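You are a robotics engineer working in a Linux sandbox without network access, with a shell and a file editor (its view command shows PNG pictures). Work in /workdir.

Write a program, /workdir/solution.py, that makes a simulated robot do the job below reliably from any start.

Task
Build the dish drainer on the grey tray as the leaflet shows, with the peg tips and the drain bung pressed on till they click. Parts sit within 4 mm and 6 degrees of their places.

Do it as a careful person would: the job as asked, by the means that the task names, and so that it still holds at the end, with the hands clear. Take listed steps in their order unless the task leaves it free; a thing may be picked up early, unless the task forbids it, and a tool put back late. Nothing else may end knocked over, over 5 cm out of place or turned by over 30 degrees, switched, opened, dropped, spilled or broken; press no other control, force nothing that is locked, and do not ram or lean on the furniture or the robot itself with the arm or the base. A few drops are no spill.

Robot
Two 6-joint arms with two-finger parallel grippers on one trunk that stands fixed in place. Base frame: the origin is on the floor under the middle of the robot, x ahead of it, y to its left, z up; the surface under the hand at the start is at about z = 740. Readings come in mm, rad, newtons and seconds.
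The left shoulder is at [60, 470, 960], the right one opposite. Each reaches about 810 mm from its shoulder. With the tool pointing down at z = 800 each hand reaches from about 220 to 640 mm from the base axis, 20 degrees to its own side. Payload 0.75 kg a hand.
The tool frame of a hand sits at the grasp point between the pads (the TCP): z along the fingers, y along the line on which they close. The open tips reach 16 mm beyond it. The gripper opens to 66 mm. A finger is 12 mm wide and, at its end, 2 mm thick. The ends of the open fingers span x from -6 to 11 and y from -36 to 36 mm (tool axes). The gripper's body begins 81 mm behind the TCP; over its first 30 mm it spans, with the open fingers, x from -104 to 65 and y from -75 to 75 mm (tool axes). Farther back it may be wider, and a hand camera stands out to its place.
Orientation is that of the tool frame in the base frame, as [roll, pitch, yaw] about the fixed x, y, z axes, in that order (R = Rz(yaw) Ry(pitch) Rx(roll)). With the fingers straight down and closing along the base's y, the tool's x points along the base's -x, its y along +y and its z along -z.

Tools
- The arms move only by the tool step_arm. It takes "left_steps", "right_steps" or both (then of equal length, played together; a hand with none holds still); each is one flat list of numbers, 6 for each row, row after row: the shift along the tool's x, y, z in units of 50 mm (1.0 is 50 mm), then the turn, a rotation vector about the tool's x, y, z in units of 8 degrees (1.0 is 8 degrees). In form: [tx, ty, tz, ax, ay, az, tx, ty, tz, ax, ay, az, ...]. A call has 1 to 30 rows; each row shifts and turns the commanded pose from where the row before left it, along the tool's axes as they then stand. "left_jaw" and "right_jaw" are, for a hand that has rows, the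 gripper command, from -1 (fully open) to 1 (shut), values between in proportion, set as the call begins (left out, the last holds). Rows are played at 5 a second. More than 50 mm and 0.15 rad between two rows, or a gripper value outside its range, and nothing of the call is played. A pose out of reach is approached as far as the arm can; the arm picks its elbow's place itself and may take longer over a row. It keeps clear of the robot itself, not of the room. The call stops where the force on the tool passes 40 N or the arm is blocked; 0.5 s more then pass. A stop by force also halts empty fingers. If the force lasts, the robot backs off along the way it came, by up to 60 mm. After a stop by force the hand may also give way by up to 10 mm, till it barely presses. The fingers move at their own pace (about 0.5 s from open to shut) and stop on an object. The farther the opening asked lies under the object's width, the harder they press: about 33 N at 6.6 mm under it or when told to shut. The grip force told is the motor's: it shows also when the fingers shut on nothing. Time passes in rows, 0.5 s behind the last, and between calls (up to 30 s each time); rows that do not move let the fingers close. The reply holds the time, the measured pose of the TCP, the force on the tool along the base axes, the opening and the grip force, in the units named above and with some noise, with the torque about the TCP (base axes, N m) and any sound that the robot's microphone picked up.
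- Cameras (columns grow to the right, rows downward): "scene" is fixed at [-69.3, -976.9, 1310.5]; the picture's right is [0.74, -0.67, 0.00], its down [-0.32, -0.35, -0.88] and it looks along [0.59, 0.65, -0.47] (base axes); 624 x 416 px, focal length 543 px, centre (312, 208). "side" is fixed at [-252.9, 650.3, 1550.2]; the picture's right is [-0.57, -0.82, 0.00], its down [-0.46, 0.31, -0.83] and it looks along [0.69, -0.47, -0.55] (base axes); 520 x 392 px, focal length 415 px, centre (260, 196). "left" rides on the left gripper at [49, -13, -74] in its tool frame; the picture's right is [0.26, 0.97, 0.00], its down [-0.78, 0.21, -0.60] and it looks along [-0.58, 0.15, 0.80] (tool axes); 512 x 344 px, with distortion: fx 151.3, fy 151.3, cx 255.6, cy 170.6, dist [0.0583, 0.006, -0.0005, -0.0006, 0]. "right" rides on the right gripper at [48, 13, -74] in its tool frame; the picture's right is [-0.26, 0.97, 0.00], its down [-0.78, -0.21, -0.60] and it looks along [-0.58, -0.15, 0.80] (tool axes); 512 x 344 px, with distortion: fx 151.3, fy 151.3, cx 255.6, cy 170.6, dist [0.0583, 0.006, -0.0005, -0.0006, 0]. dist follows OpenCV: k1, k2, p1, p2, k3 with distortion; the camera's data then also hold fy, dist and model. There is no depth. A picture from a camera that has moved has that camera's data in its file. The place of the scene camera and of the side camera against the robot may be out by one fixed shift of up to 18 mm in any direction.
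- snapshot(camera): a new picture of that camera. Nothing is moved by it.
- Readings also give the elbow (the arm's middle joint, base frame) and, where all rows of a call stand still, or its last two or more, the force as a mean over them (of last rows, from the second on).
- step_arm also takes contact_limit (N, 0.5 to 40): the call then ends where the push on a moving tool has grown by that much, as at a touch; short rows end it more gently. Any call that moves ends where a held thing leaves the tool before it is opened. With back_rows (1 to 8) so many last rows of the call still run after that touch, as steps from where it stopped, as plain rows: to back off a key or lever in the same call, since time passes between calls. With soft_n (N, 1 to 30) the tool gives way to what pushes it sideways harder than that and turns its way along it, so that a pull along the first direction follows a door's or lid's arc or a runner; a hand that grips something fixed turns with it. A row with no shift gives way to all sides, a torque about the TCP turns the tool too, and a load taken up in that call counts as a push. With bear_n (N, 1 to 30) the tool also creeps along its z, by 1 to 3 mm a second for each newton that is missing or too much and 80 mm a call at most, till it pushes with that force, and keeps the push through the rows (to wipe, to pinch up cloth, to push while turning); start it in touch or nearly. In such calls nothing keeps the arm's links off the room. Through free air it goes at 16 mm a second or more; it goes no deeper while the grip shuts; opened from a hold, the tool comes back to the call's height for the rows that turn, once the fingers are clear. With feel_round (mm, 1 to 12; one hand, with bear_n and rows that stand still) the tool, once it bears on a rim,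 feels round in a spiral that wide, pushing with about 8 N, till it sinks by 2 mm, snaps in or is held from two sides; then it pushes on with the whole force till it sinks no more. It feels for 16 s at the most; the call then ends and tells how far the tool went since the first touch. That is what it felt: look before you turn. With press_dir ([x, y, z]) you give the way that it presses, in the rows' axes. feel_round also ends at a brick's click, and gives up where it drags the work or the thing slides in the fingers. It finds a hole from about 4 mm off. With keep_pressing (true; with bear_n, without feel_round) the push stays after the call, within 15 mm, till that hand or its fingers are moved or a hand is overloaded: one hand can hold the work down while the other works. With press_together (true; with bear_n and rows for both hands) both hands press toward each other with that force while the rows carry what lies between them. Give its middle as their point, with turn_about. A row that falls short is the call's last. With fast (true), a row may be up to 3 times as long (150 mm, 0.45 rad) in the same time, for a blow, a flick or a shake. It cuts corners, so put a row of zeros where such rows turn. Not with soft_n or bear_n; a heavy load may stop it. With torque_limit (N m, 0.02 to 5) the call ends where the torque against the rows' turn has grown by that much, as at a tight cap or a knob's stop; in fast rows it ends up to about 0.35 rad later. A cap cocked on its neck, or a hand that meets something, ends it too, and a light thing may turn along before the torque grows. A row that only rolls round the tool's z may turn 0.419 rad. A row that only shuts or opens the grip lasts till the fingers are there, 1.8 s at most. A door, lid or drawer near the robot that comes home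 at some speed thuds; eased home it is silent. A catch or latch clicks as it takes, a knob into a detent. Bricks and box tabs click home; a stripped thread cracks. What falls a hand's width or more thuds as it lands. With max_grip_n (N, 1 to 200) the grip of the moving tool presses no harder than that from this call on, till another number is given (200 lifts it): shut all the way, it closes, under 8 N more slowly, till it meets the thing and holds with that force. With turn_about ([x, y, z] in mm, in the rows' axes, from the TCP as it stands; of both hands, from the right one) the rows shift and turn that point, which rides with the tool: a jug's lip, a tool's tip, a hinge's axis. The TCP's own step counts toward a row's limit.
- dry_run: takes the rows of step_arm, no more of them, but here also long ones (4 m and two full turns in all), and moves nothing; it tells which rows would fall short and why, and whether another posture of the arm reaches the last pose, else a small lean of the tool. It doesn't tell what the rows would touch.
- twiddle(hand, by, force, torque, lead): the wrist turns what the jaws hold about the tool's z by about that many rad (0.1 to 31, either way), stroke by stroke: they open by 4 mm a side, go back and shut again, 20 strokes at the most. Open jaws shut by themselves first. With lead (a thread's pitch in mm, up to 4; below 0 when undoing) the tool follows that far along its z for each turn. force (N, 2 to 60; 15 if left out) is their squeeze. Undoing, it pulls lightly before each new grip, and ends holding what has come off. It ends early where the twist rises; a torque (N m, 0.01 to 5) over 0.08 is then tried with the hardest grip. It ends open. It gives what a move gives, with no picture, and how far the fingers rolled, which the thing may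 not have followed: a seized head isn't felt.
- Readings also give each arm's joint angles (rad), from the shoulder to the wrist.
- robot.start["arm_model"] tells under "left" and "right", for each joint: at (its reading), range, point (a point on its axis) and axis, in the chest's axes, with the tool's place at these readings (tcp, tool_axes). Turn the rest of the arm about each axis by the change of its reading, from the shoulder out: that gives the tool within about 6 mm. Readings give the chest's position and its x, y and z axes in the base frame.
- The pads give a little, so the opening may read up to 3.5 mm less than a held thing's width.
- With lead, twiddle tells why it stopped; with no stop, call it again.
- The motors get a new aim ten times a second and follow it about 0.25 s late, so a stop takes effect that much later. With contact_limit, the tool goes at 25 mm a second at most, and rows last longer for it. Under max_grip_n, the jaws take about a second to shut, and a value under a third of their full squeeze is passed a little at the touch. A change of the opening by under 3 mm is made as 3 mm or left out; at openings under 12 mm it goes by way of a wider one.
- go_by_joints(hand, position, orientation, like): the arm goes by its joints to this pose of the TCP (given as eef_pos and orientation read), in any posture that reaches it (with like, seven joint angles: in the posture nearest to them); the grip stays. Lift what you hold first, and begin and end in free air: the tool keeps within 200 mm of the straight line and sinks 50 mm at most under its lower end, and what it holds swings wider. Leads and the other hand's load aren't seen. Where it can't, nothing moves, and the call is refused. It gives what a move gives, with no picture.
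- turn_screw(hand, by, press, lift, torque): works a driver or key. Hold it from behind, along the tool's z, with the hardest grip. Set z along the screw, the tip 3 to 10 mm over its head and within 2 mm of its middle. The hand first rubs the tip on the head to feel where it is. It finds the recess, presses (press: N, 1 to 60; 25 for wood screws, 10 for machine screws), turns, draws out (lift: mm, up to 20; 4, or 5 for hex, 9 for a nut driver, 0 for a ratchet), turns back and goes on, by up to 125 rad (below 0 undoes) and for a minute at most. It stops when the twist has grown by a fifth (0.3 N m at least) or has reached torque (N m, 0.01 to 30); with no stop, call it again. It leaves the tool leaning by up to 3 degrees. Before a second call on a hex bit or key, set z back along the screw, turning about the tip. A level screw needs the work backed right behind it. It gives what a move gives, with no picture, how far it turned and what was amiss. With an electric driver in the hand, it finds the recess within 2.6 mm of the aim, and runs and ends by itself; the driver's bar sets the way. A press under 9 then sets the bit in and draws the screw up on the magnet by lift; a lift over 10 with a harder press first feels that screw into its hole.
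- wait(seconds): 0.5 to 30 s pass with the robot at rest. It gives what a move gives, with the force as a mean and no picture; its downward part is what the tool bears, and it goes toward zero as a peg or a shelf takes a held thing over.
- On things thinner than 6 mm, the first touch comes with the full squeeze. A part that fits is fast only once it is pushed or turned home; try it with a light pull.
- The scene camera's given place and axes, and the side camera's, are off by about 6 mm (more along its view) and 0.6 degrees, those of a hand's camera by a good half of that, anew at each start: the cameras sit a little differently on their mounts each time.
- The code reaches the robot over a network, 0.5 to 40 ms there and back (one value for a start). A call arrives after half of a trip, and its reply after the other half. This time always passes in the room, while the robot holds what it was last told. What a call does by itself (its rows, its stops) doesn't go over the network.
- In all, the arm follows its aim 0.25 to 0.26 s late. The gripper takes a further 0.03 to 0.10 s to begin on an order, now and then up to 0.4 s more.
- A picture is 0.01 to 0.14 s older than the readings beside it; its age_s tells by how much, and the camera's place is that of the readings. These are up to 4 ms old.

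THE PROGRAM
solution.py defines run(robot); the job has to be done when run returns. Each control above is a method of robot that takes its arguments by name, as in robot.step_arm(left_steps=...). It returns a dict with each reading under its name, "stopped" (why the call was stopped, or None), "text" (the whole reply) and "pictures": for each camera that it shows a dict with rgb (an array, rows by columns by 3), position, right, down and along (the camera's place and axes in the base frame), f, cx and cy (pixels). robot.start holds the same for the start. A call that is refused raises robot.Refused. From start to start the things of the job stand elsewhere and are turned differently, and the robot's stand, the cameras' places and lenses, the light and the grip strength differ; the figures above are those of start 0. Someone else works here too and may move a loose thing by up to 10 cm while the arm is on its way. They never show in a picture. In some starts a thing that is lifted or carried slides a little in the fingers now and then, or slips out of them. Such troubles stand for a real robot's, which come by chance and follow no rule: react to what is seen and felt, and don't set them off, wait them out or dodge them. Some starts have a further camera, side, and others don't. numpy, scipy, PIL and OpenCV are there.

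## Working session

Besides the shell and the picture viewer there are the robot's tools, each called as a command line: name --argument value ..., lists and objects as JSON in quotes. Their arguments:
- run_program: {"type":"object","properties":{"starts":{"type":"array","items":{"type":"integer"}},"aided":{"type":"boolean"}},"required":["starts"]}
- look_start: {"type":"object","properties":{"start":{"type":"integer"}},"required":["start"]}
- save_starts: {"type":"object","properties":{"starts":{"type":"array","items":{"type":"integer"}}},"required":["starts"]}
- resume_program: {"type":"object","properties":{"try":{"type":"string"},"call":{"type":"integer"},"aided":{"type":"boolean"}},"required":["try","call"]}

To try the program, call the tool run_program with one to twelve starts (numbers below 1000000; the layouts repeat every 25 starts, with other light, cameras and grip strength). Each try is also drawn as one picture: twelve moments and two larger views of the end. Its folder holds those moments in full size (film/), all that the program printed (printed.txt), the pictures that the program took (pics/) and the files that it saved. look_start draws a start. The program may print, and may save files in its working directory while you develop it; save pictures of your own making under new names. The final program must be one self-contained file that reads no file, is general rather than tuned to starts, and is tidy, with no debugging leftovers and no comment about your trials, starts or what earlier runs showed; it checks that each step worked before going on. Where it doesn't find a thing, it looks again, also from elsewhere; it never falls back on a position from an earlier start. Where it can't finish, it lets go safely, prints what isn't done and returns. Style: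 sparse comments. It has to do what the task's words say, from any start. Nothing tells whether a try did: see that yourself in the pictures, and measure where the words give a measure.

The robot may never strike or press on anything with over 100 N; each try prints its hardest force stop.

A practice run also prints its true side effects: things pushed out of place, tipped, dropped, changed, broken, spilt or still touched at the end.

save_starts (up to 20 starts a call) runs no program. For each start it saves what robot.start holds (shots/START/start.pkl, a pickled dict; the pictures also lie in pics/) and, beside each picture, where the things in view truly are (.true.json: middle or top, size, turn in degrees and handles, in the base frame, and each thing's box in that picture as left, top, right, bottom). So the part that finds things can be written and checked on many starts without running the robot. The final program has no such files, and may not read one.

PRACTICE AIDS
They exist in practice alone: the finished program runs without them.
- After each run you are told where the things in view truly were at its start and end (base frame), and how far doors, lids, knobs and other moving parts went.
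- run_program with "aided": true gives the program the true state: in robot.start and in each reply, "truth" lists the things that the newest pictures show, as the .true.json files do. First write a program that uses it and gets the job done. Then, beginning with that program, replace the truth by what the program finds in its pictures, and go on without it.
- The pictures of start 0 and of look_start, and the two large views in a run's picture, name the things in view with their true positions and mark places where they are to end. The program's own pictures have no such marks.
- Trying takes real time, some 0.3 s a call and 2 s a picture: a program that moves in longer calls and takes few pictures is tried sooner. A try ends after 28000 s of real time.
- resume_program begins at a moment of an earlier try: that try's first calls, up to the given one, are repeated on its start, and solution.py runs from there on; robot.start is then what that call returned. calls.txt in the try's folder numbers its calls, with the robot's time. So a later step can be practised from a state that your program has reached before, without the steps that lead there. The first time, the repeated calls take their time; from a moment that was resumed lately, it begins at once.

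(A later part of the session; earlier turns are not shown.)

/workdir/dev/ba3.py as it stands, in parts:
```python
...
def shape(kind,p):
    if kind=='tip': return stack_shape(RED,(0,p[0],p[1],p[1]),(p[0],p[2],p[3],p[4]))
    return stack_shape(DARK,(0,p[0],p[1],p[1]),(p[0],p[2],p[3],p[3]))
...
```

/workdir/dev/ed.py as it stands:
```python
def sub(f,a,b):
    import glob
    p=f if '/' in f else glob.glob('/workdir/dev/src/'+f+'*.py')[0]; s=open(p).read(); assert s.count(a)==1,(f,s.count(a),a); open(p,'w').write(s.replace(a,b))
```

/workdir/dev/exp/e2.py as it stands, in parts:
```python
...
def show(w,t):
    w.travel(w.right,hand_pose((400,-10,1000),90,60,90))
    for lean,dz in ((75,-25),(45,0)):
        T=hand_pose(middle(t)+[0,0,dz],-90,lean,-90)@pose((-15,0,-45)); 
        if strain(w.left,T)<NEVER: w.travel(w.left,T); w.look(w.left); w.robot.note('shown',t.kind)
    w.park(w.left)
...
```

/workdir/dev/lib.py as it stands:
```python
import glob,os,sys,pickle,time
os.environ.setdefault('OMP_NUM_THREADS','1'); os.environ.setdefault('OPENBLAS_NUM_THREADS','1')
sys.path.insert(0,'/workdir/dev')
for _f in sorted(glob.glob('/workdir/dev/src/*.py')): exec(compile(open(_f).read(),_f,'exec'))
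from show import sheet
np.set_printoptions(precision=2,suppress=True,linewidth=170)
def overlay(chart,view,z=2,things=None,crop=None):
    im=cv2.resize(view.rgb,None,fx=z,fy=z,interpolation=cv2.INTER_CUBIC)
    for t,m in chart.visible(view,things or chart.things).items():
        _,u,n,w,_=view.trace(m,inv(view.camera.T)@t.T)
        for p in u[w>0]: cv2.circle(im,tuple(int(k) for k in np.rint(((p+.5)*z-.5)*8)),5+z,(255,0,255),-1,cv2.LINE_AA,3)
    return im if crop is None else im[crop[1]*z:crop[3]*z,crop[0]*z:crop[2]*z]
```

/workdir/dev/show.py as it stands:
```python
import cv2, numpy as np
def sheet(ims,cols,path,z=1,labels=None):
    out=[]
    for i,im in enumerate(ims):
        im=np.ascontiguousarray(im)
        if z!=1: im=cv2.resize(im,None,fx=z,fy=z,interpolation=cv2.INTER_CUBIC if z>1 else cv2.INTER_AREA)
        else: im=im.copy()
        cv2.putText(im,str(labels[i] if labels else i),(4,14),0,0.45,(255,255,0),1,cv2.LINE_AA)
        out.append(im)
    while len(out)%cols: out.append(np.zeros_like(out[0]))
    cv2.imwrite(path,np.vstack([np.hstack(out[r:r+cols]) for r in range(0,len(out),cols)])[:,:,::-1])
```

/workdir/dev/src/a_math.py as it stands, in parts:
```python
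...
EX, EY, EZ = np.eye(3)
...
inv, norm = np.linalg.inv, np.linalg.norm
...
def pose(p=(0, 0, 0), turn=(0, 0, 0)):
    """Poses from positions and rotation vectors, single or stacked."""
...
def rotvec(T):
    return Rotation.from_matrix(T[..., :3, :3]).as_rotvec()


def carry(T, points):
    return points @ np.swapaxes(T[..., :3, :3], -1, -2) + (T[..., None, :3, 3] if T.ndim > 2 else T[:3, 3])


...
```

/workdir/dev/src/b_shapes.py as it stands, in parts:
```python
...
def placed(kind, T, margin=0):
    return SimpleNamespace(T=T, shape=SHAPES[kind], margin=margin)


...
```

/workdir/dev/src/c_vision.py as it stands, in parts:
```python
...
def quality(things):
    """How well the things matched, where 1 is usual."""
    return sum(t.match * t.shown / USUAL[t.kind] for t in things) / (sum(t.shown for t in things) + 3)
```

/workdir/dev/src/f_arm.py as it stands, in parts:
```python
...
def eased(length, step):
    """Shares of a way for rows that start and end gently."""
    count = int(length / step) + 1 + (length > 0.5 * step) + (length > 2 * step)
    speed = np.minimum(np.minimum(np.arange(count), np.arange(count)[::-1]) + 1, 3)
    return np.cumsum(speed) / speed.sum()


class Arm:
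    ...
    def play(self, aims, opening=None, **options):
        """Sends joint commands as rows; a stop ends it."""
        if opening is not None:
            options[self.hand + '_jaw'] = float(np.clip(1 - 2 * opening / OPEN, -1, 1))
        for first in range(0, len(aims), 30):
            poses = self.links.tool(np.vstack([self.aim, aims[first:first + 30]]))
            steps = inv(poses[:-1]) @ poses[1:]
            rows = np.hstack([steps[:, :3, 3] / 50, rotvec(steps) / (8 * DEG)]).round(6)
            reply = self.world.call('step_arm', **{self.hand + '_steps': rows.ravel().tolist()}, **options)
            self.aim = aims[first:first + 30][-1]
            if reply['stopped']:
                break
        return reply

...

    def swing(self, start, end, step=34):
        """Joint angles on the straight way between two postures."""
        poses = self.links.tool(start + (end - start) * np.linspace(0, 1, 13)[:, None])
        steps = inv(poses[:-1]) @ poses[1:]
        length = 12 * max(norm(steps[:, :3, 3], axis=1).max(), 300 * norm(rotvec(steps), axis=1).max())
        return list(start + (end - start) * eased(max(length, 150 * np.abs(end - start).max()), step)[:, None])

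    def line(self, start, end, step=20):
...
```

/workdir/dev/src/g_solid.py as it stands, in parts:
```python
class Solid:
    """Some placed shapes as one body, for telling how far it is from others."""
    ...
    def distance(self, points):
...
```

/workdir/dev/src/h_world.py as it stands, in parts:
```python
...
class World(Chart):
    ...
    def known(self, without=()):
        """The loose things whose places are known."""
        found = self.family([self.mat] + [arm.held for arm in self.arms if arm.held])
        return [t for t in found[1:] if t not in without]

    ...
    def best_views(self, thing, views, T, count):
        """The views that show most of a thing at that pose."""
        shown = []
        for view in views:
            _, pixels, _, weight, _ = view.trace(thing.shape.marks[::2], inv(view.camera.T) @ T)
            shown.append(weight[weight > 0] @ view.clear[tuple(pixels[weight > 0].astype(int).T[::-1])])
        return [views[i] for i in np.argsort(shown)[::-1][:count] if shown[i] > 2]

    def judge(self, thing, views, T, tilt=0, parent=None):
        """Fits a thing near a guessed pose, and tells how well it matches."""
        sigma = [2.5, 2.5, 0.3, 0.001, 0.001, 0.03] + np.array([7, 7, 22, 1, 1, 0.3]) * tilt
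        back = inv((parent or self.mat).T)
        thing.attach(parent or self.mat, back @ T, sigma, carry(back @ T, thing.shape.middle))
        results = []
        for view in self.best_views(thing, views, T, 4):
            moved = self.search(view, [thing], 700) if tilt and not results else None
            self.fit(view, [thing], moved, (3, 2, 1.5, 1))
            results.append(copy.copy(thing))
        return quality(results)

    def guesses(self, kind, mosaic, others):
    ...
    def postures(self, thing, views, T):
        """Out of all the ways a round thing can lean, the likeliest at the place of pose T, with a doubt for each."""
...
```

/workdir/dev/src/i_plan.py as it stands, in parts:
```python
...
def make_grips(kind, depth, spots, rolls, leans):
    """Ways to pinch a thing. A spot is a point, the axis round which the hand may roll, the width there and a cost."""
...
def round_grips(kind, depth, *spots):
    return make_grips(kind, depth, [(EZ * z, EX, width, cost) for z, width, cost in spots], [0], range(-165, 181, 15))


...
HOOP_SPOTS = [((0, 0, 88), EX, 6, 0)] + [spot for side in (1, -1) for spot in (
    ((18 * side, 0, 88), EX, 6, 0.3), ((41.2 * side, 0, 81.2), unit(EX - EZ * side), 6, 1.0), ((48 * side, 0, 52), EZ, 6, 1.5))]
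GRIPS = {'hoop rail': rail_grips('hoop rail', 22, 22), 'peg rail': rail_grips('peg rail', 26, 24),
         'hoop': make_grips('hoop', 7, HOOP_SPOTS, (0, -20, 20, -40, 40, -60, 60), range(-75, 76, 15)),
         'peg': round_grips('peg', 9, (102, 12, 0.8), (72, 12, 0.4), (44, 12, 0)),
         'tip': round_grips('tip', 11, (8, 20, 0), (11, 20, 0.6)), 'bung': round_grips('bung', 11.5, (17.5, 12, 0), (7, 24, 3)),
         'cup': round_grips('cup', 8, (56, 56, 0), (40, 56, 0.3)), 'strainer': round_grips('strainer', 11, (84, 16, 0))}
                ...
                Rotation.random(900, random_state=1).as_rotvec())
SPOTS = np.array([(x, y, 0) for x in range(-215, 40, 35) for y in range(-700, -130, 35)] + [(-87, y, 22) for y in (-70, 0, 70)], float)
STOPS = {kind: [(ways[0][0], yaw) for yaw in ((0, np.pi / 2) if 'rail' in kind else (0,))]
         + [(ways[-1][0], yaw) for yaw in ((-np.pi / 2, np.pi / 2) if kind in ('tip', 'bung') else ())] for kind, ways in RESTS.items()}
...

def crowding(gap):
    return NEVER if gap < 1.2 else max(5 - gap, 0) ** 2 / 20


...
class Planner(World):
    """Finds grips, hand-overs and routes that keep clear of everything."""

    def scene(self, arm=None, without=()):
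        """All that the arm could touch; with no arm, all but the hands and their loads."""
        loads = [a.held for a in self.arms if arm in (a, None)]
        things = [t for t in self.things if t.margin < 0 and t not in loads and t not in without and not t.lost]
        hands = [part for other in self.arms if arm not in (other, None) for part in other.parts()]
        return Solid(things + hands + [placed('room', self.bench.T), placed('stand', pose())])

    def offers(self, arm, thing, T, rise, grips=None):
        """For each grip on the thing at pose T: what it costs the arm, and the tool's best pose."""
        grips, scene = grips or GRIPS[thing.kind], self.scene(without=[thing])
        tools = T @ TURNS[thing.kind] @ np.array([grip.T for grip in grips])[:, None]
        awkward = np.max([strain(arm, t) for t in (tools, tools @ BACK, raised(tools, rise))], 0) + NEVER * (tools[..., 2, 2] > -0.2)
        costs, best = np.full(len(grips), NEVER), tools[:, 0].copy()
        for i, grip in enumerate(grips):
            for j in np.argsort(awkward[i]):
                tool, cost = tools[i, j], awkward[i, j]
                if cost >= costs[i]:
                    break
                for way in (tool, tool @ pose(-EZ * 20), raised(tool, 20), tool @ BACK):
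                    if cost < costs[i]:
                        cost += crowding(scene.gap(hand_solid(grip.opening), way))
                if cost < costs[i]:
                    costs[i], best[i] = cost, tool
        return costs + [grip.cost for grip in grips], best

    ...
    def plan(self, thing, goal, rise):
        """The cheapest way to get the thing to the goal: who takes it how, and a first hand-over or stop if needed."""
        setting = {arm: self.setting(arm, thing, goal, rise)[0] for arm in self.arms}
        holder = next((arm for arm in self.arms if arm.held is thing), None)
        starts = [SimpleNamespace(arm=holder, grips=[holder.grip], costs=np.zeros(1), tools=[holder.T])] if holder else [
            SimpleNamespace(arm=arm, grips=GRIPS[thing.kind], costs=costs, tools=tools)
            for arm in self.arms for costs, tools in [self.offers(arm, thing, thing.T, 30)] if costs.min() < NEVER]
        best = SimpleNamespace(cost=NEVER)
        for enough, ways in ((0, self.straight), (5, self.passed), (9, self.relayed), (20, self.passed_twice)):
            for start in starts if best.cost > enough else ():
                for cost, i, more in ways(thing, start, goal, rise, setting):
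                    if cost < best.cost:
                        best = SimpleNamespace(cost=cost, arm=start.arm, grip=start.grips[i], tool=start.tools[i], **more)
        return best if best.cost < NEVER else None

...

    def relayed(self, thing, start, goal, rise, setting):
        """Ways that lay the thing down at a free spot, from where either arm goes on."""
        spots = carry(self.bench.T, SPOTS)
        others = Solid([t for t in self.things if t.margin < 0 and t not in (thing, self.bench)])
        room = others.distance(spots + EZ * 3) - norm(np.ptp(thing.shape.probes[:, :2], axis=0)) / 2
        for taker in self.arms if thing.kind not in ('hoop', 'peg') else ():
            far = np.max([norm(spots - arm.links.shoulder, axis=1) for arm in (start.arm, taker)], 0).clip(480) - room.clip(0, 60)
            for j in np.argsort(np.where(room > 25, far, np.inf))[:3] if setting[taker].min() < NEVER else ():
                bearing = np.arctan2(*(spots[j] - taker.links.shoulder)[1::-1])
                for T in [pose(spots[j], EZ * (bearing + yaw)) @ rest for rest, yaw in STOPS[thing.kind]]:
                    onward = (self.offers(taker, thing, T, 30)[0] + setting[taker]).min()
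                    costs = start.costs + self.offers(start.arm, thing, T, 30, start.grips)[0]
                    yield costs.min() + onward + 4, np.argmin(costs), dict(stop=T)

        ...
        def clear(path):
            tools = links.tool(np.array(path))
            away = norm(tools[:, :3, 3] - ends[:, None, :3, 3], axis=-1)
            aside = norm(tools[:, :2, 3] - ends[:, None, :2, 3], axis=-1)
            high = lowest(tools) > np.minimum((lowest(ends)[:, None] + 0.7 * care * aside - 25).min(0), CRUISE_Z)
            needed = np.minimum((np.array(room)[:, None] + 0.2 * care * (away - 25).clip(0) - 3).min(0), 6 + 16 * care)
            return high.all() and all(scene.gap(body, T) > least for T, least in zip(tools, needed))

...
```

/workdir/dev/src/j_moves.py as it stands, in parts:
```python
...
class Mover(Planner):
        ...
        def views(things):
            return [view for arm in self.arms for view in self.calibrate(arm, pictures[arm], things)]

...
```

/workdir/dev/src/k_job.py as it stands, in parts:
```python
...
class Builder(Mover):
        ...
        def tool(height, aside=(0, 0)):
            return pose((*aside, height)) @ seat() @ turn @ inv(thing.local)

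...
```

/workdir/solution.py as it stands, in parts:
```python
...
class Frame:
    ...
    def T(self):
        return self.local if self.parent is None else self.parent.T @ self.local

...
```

View /workdir/dev/v/a.png

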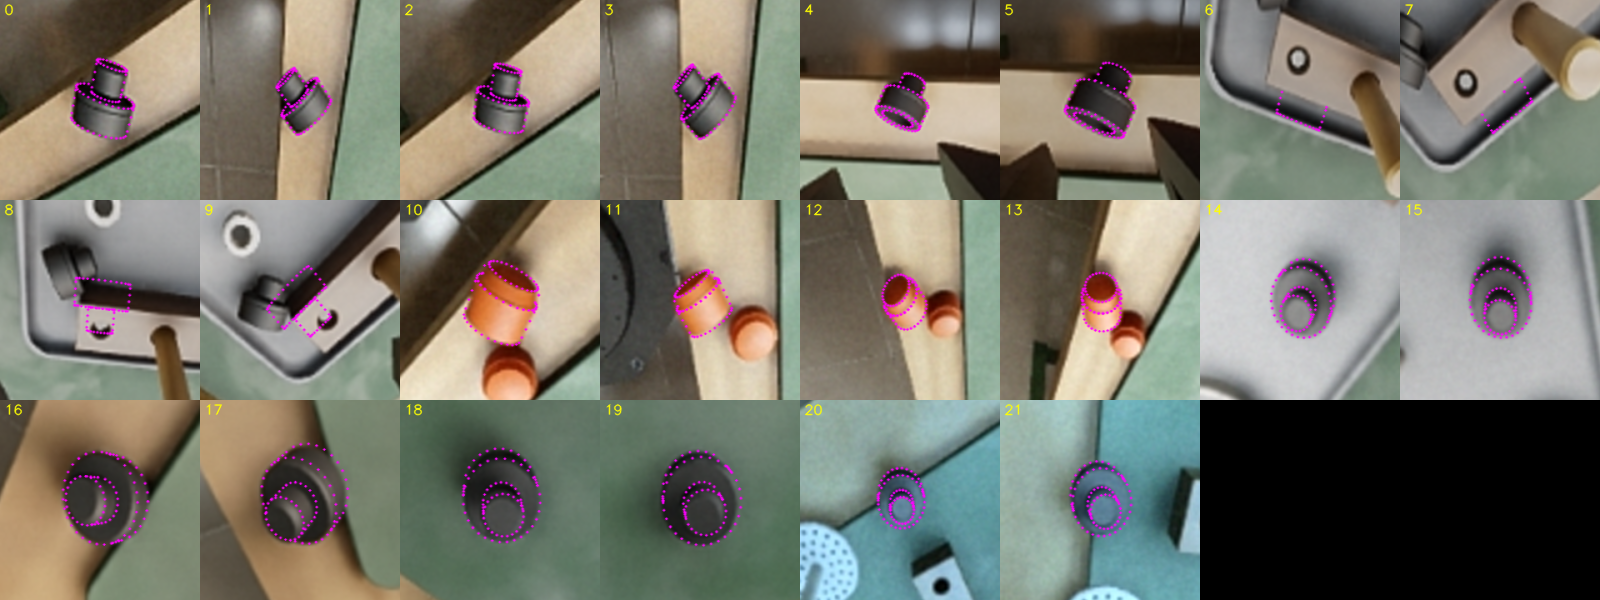

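```bash
cd /workdir; cp -r dev/src /tmp/src_ctx4; cat > /tmp/e.py <<'EOF'
import sys; sys.path.insert(0,'/workdir/dev')
from ed import sub
# arm: rows that are too long are split
sub('f_','''        for first in range(0, len(aims), 30):
            poses = self.links.tool(np.vstack([self.aim, aims[first:first + 30]]))
''','''        aims = np.vstack([np.linspace(a, b, int(self.span(a, b) / 42) + 2)[1:] for a, b in zip([self.aim, *aims], aims)])
        for first in range(0, len(aims), 30):
            poses = self.links.tool(np.vstack([self.aim, aims[first:first + 30]]))
''')
sub('f_','''    def swing(self, start, end, step=34):
        """Joint angles on the straight way between two postures."""
        poses = self.links.tool(start + (end - start) * np.linspace(0, 1, 13)[:, None])
        steps = inv(poses[:-1]) @ poses[1:]
        length = 12 * max(norm(steps[:, :3, 3], axis=1).max(), 300 * norm(rotvec(steps), axis=1).max())
        return list(start + (end - start) * eased(max(length, 150 * np.abs(end - start).max()), step)[:, None])
''','''    def span(self, start, end):
        """How far the tool goes between two postures; a turn counts as its arc at 300 mm."""
        poses = self.links.tool(np.linspace(start, end, 13))
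        steps = inv(poses[:-1]) @ poses[1:]
        return 12 * max(norm(steps[:, :3, 3], axis=1).max(), 300 * norm(rotvec(steps), axis=1).max())

    def swing(self, start, end, step=34):
        """Joint angles on the straight way between two postures."""
        return list(start + (end - start) * eased(max(self.span(start, end), 150 * np.abs(end - start).max()), step)[:, None])
''')
# world: a guess that is mostly hidden proves little
sub('h_','''        """The views that show most of a thing at that pose."""''','''        """The views that show most of a thing at that pose, and how much of it each would show."""''')
sub('h_','''weight[weight > 0] @ view.clear[tuple(pixels[weight > 0].astype(int).T[::-1])])
        return [views[i] for i in np.argsort(shown)[::-1][:count] if shown[i] > 2]''','''2 * weight[weight > 0] @ view.clear[tuple(pixels[weight > 0].astype(int).T[::-1])])
        return {views[i]: shown[i] for i in np.argsort(shown)[::-1][:count] if shown[i] > 4}''')
sub('h_','''        results = []
        for view in self.best_views(thing, views, T, 4):
''','''        results, views = [], self.best_views(thing, views, T, 4)
        for view in views:
''')
sub('h_','''        return quality(results)
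''','''        return quality(results) * min(sum(result.shown for result in results) / (0.5 * sum(views.values()) + 1e-6), 1)
''')
# planner
sub('i_',"placed('room', self.bench.T)","placed('room', self.mat.T)")
sub('i_',"""SPOTS = np.array([(x, y, 0) for x in range(-215, 40, 35) for y in range(-700, -130, 35)] + [(-87, y, 22) for y in (-70, 0, 70)], float)
""","""MAT_SPOTS = np.array([(x, y, 0.0) for x in range(-215, 40, 35) for y in range(-700, 100, 35)])
HOLDER_SPOTS = np.array([(-87, y, 22.0) for y in (-70, 0, 70)])
""")
sub('i_','''    def relayed(self, thing, start, goal, rise, setting):
        """Ways that lay the thing down at a free spot, from where either arm goes on."""
        spots = carry(self.bench.T, SPOTS)
        others = Solid([t for t in self.things if t.margin < 0 and t not in (thing, self.bench)])
        room = others.distance(spots + EZ * 3) - norm(np.ptp(thing.shape.probes[:, :2], axis=0)) / 2
''','''    def spots(self, thing):
        """Places on the mat and on the packing block, and the room that the thing would have round it at each."""
        low, high = carry(self.mat.T, MAT_SPOTS), carry(self.holder.T, HOLDER_SPOTS)
        room = np.r_[Solid(self.known([thing])).distance(low + EZ * 3), Solid(self.known([thing, self.holder])).distance(high + EZ * 3)]
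        return np.vstack([low, high]), room - norm(np.ptp(thing.shape.probes[:, :2], axis=0)) / 2

    def relayed(self, thing, start, goal, rise, setting):
        """Ways that lay the thing down at a free spot, from where either arm goes on."""
        spots, room = self.spots(thing)
''')
sub('i_','''    """Finds grips, hand-overs and routes that keep clear of everything."""

''','''    """Finds grips, hand-overs and routes that keep clear of everything."""
    whim = 0  # chance share in the costs, so that a failed plan is not made again

''')
sub('i_',"return costs + [grip.cost for grip in grips], best","return costs + [grip.cost for grip in grips] + self.whim * self.random.random(len(grips)), best")
sub('i_',"""        starts = [SimpleNamespace(arm=holder, grips=[holder.grip], costs=np.zeros(1), tools=[holder.T])] if holder else [
""","""        starts = [SimpleNamespace(arm=holder, grips=[present_grip(holder)], costs=np.zeros(1), tools=[holder.T])] if holder else [
""")
sub('i_','''def crowding(gap):''','''def present_grip(arm):
    return SimpleNamespace(**{**vars(arm.grip), 'T': inv(arm.held.local)})


def crowding(gap):''')
sub('i_',"""make_grips('hoop', 7, HOOP_SPOTS, (0, -20, 20, -40, 40, -60, 60), range(-75, 76, 15)),
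         'peg': round_grips('peg', 9, (102, 12, 0.8), (72, 12, 0.4), (44, 12, 0)),""","""make_grips('hoop', 7, HOOP_SPOTS, (0, -20, 20, -40, 40, -60, 60), range(-75, 76, 15))
         + make_grips('hoop', 14.8, HOOP_SPOTS, (-90, 90), range(-45, 46, 15)),
         'peg': round_grips('peg', 9, (102, 12, 0.8), (72, 12, 0.4), (44, 12, 0)) + round_grips('peg', 12, (85, 12, 3), (50, 12, 3)),""")
EOF
python /tmp/e.py; python - <<'EOF'
import sys; sys.path.insert(0,'/workdir/dev')
from lib import *
for k,g in GRIPS.items(): print(k,len(g))
for g in GRIPS['hoop'][-45:]: print(g.T[:3,3].round(),g.T[:3,2].round(2),g.T[:3,1].round(2),round(g.cost,1),round(g.blind,1))
EOF
```

```text
hoop rail 244
peg rail 232
hoop 467
peg 114
tip 48
bung 27
cup 48
strainer 19
[25. 13. 88.] [-0.5  -0.87 -0.  ] [ 0.  0. -1.] 7.7 4.0
[28. 10. 88.] [-0.71 -0.71 -0.  ] [ 0.  0. -1.] 8.2 4.0
[  8. -10.  88.] [ 0.71  0.71 -0.  ] [0. 0. 1.] 7.5 0.0
[ 11. -13.  88.] [ 0.5   0.87 -0.  ] [0. 0. 1.] 7.2 7.0
[ 14. -14.  88.] [ 0.26  0.97 -0.  ] [0. 0. 1.] 7.0 8.0
[ 18. -15.  88.] [ 0.  1. -0.] [0. 0. 1.] 6.9 8.0
[ 22. -14.  88.] [-0.26  0.97 -0.  ] [0. 0. 1.] 7.2 7.2
[ 25. -13.  88.] [-0.5   0.87 -0.  ] [0. 0. 1.] 7.7 4.0
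[ 28. -10.  88.] [-0.71  0.71 -0.  ] [0. 0. 1.] 8.2 4.0
[34. 10. 89.] [ 0.5  -0.71 -0.5 ] [-0.71  0.   -0.71] 7.6 4.0
[36. 13. 86.] [ 0.35 -0.87 -0.35] [-0.71  0.   -0.71] 7.9 4.0
[38. 14. 84.] [ 0.18 -0.97 -0.18] [-0.71  0.   -0.71] 8.4 4.0
[41. 15. 81.] [ 0. -1. -0.] [-0.71  0.   -0.71] 8.9 4.0
[ 34. -10.  89.] [ 0.5   0.71 -0.5 ] [0.71 0.   0.71] 7.6 4.0
[ 36. -13.  86.] [ 0.35  0.87 -0.35] [0.71 0.   0.71] 7.9 4.0
[ 38. -14.  84.] [ 0.18  0.97 -0.18] [0.71 0.   0.71] 8.4 4.0
[ 41. -15.  81.] [ 0.  1. -0.] [0.71 0.   0.71] 8.9 4.0
[48. 10. 62.] [ 0.   -0.71 -0.71] [1. 0. 0.] 8.7 0.0
[ 48. -10.  62.] [-0.    0.71 -0.71] [1. 0. 0.] 9.4 2.0
[ 48. -10.  62.] [ 0.    0.71 -0.71] [-1.  0.  0.] 8.7 0.0
[48. 10. 62.] [-0.   -0.71 -0.71] [-1.  0.  0.] 9.4 2.0
[-28.  10.  88.] [ 0.71 -0.71 -0.  ] [ 0.  0. -1.] 7.5 3.5
[-25.  13.  88.] [ 0.5  -0.87 -0.  ] [ 0.  0. -1.] 7.2 4.0
[-22.  14.  88.] [ 0.26 -0.97 -0.  ] [ 0.  0. -1.] 7.0 4.0
[-18.  15.  88.] [ 0. -1. -0.] [ 0.  0. -1.] 6.9 4.0
[-14.  14.  88.] [-0.26 -0.97 -0.  ] [ 0.  0. -1.] 7.2 4.0
[-11.  13.  88.] [-0.5  -0.87 -0.  ] [ 0.  0. -1.] 7.7 4.0
[-8. 10. 88.] [-0.71 -0.71 -0.  ] [ 0.  0. -1.] 8.2 4.0
[-28. -10.  88.] [ 0.71  0.71 -0.  ] [0. 0. 1.] 7.5 3.5
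[-25. -13.  88.] [ 0.5   0.87 -0.  ] [0. 0. 1.] 7.2 4.0
[-22. -14.  88.] [ 0.26  0.97 -0.  ] [0. 0. 1.] 7.0 4.0
[-18. -15.  88.] [ 0.  1. -0.] [0. 0. 1.] 6.9 4.0
[-14. -14.  88.] [-0.26  0.97 -0.  ] [0. 0. 1.] 7.2 4.0
[-11. -13.  88.] [-0.5   0.87 -0.  ] [0. 0. 1.] 7.7 4.0
[ -8. -10.  88.] [-0.71  0.71 -0.  ] [0. 0. 1.] 8.2 4.0
[-41.  15.  81.] [ 0. -1. -0.] [ 0.71  0.   -0.71] 8.2 2.0
[-38.  14.  84.] [-0.18 -0.97 -0.18] [ 0.71  0.   -0.71] 7.9 0.0
[-36.  13.  86.] [-0.35 -0.87 -0.35] [ 0.71  0.   -0.71] 7.7 0.0
[-41. -15.  81.] [ 0.  1. -0.] [-0.71  0.    0.71] 8.2 2.0
[-38. -14.  84.] [-0.18  0.97 -0.18] [-0.71  0.    0.71] 7.9 0.0
[-36. -13.  86.] [-0.35  0.87 -0.35] [-0.71  0.    0.71] 7.7 0.0
[-48.  10.  62.] [ 0.   -0.71 -0.71] [1. 0. 0.] 8.7 0.0
[-48. -10.  62.] [-0.    0.71 -0.71] [1. 0. 0.] 9.4 2.0
[-48. -10.  62.] [ 0.    0.71 -0.71] [-1.  0.  0.] 8.7 0.0
[-48.  10.  62.] [-0.   -0.71 -0.71] [-1.  0.  0.] 9.4 2.0
```

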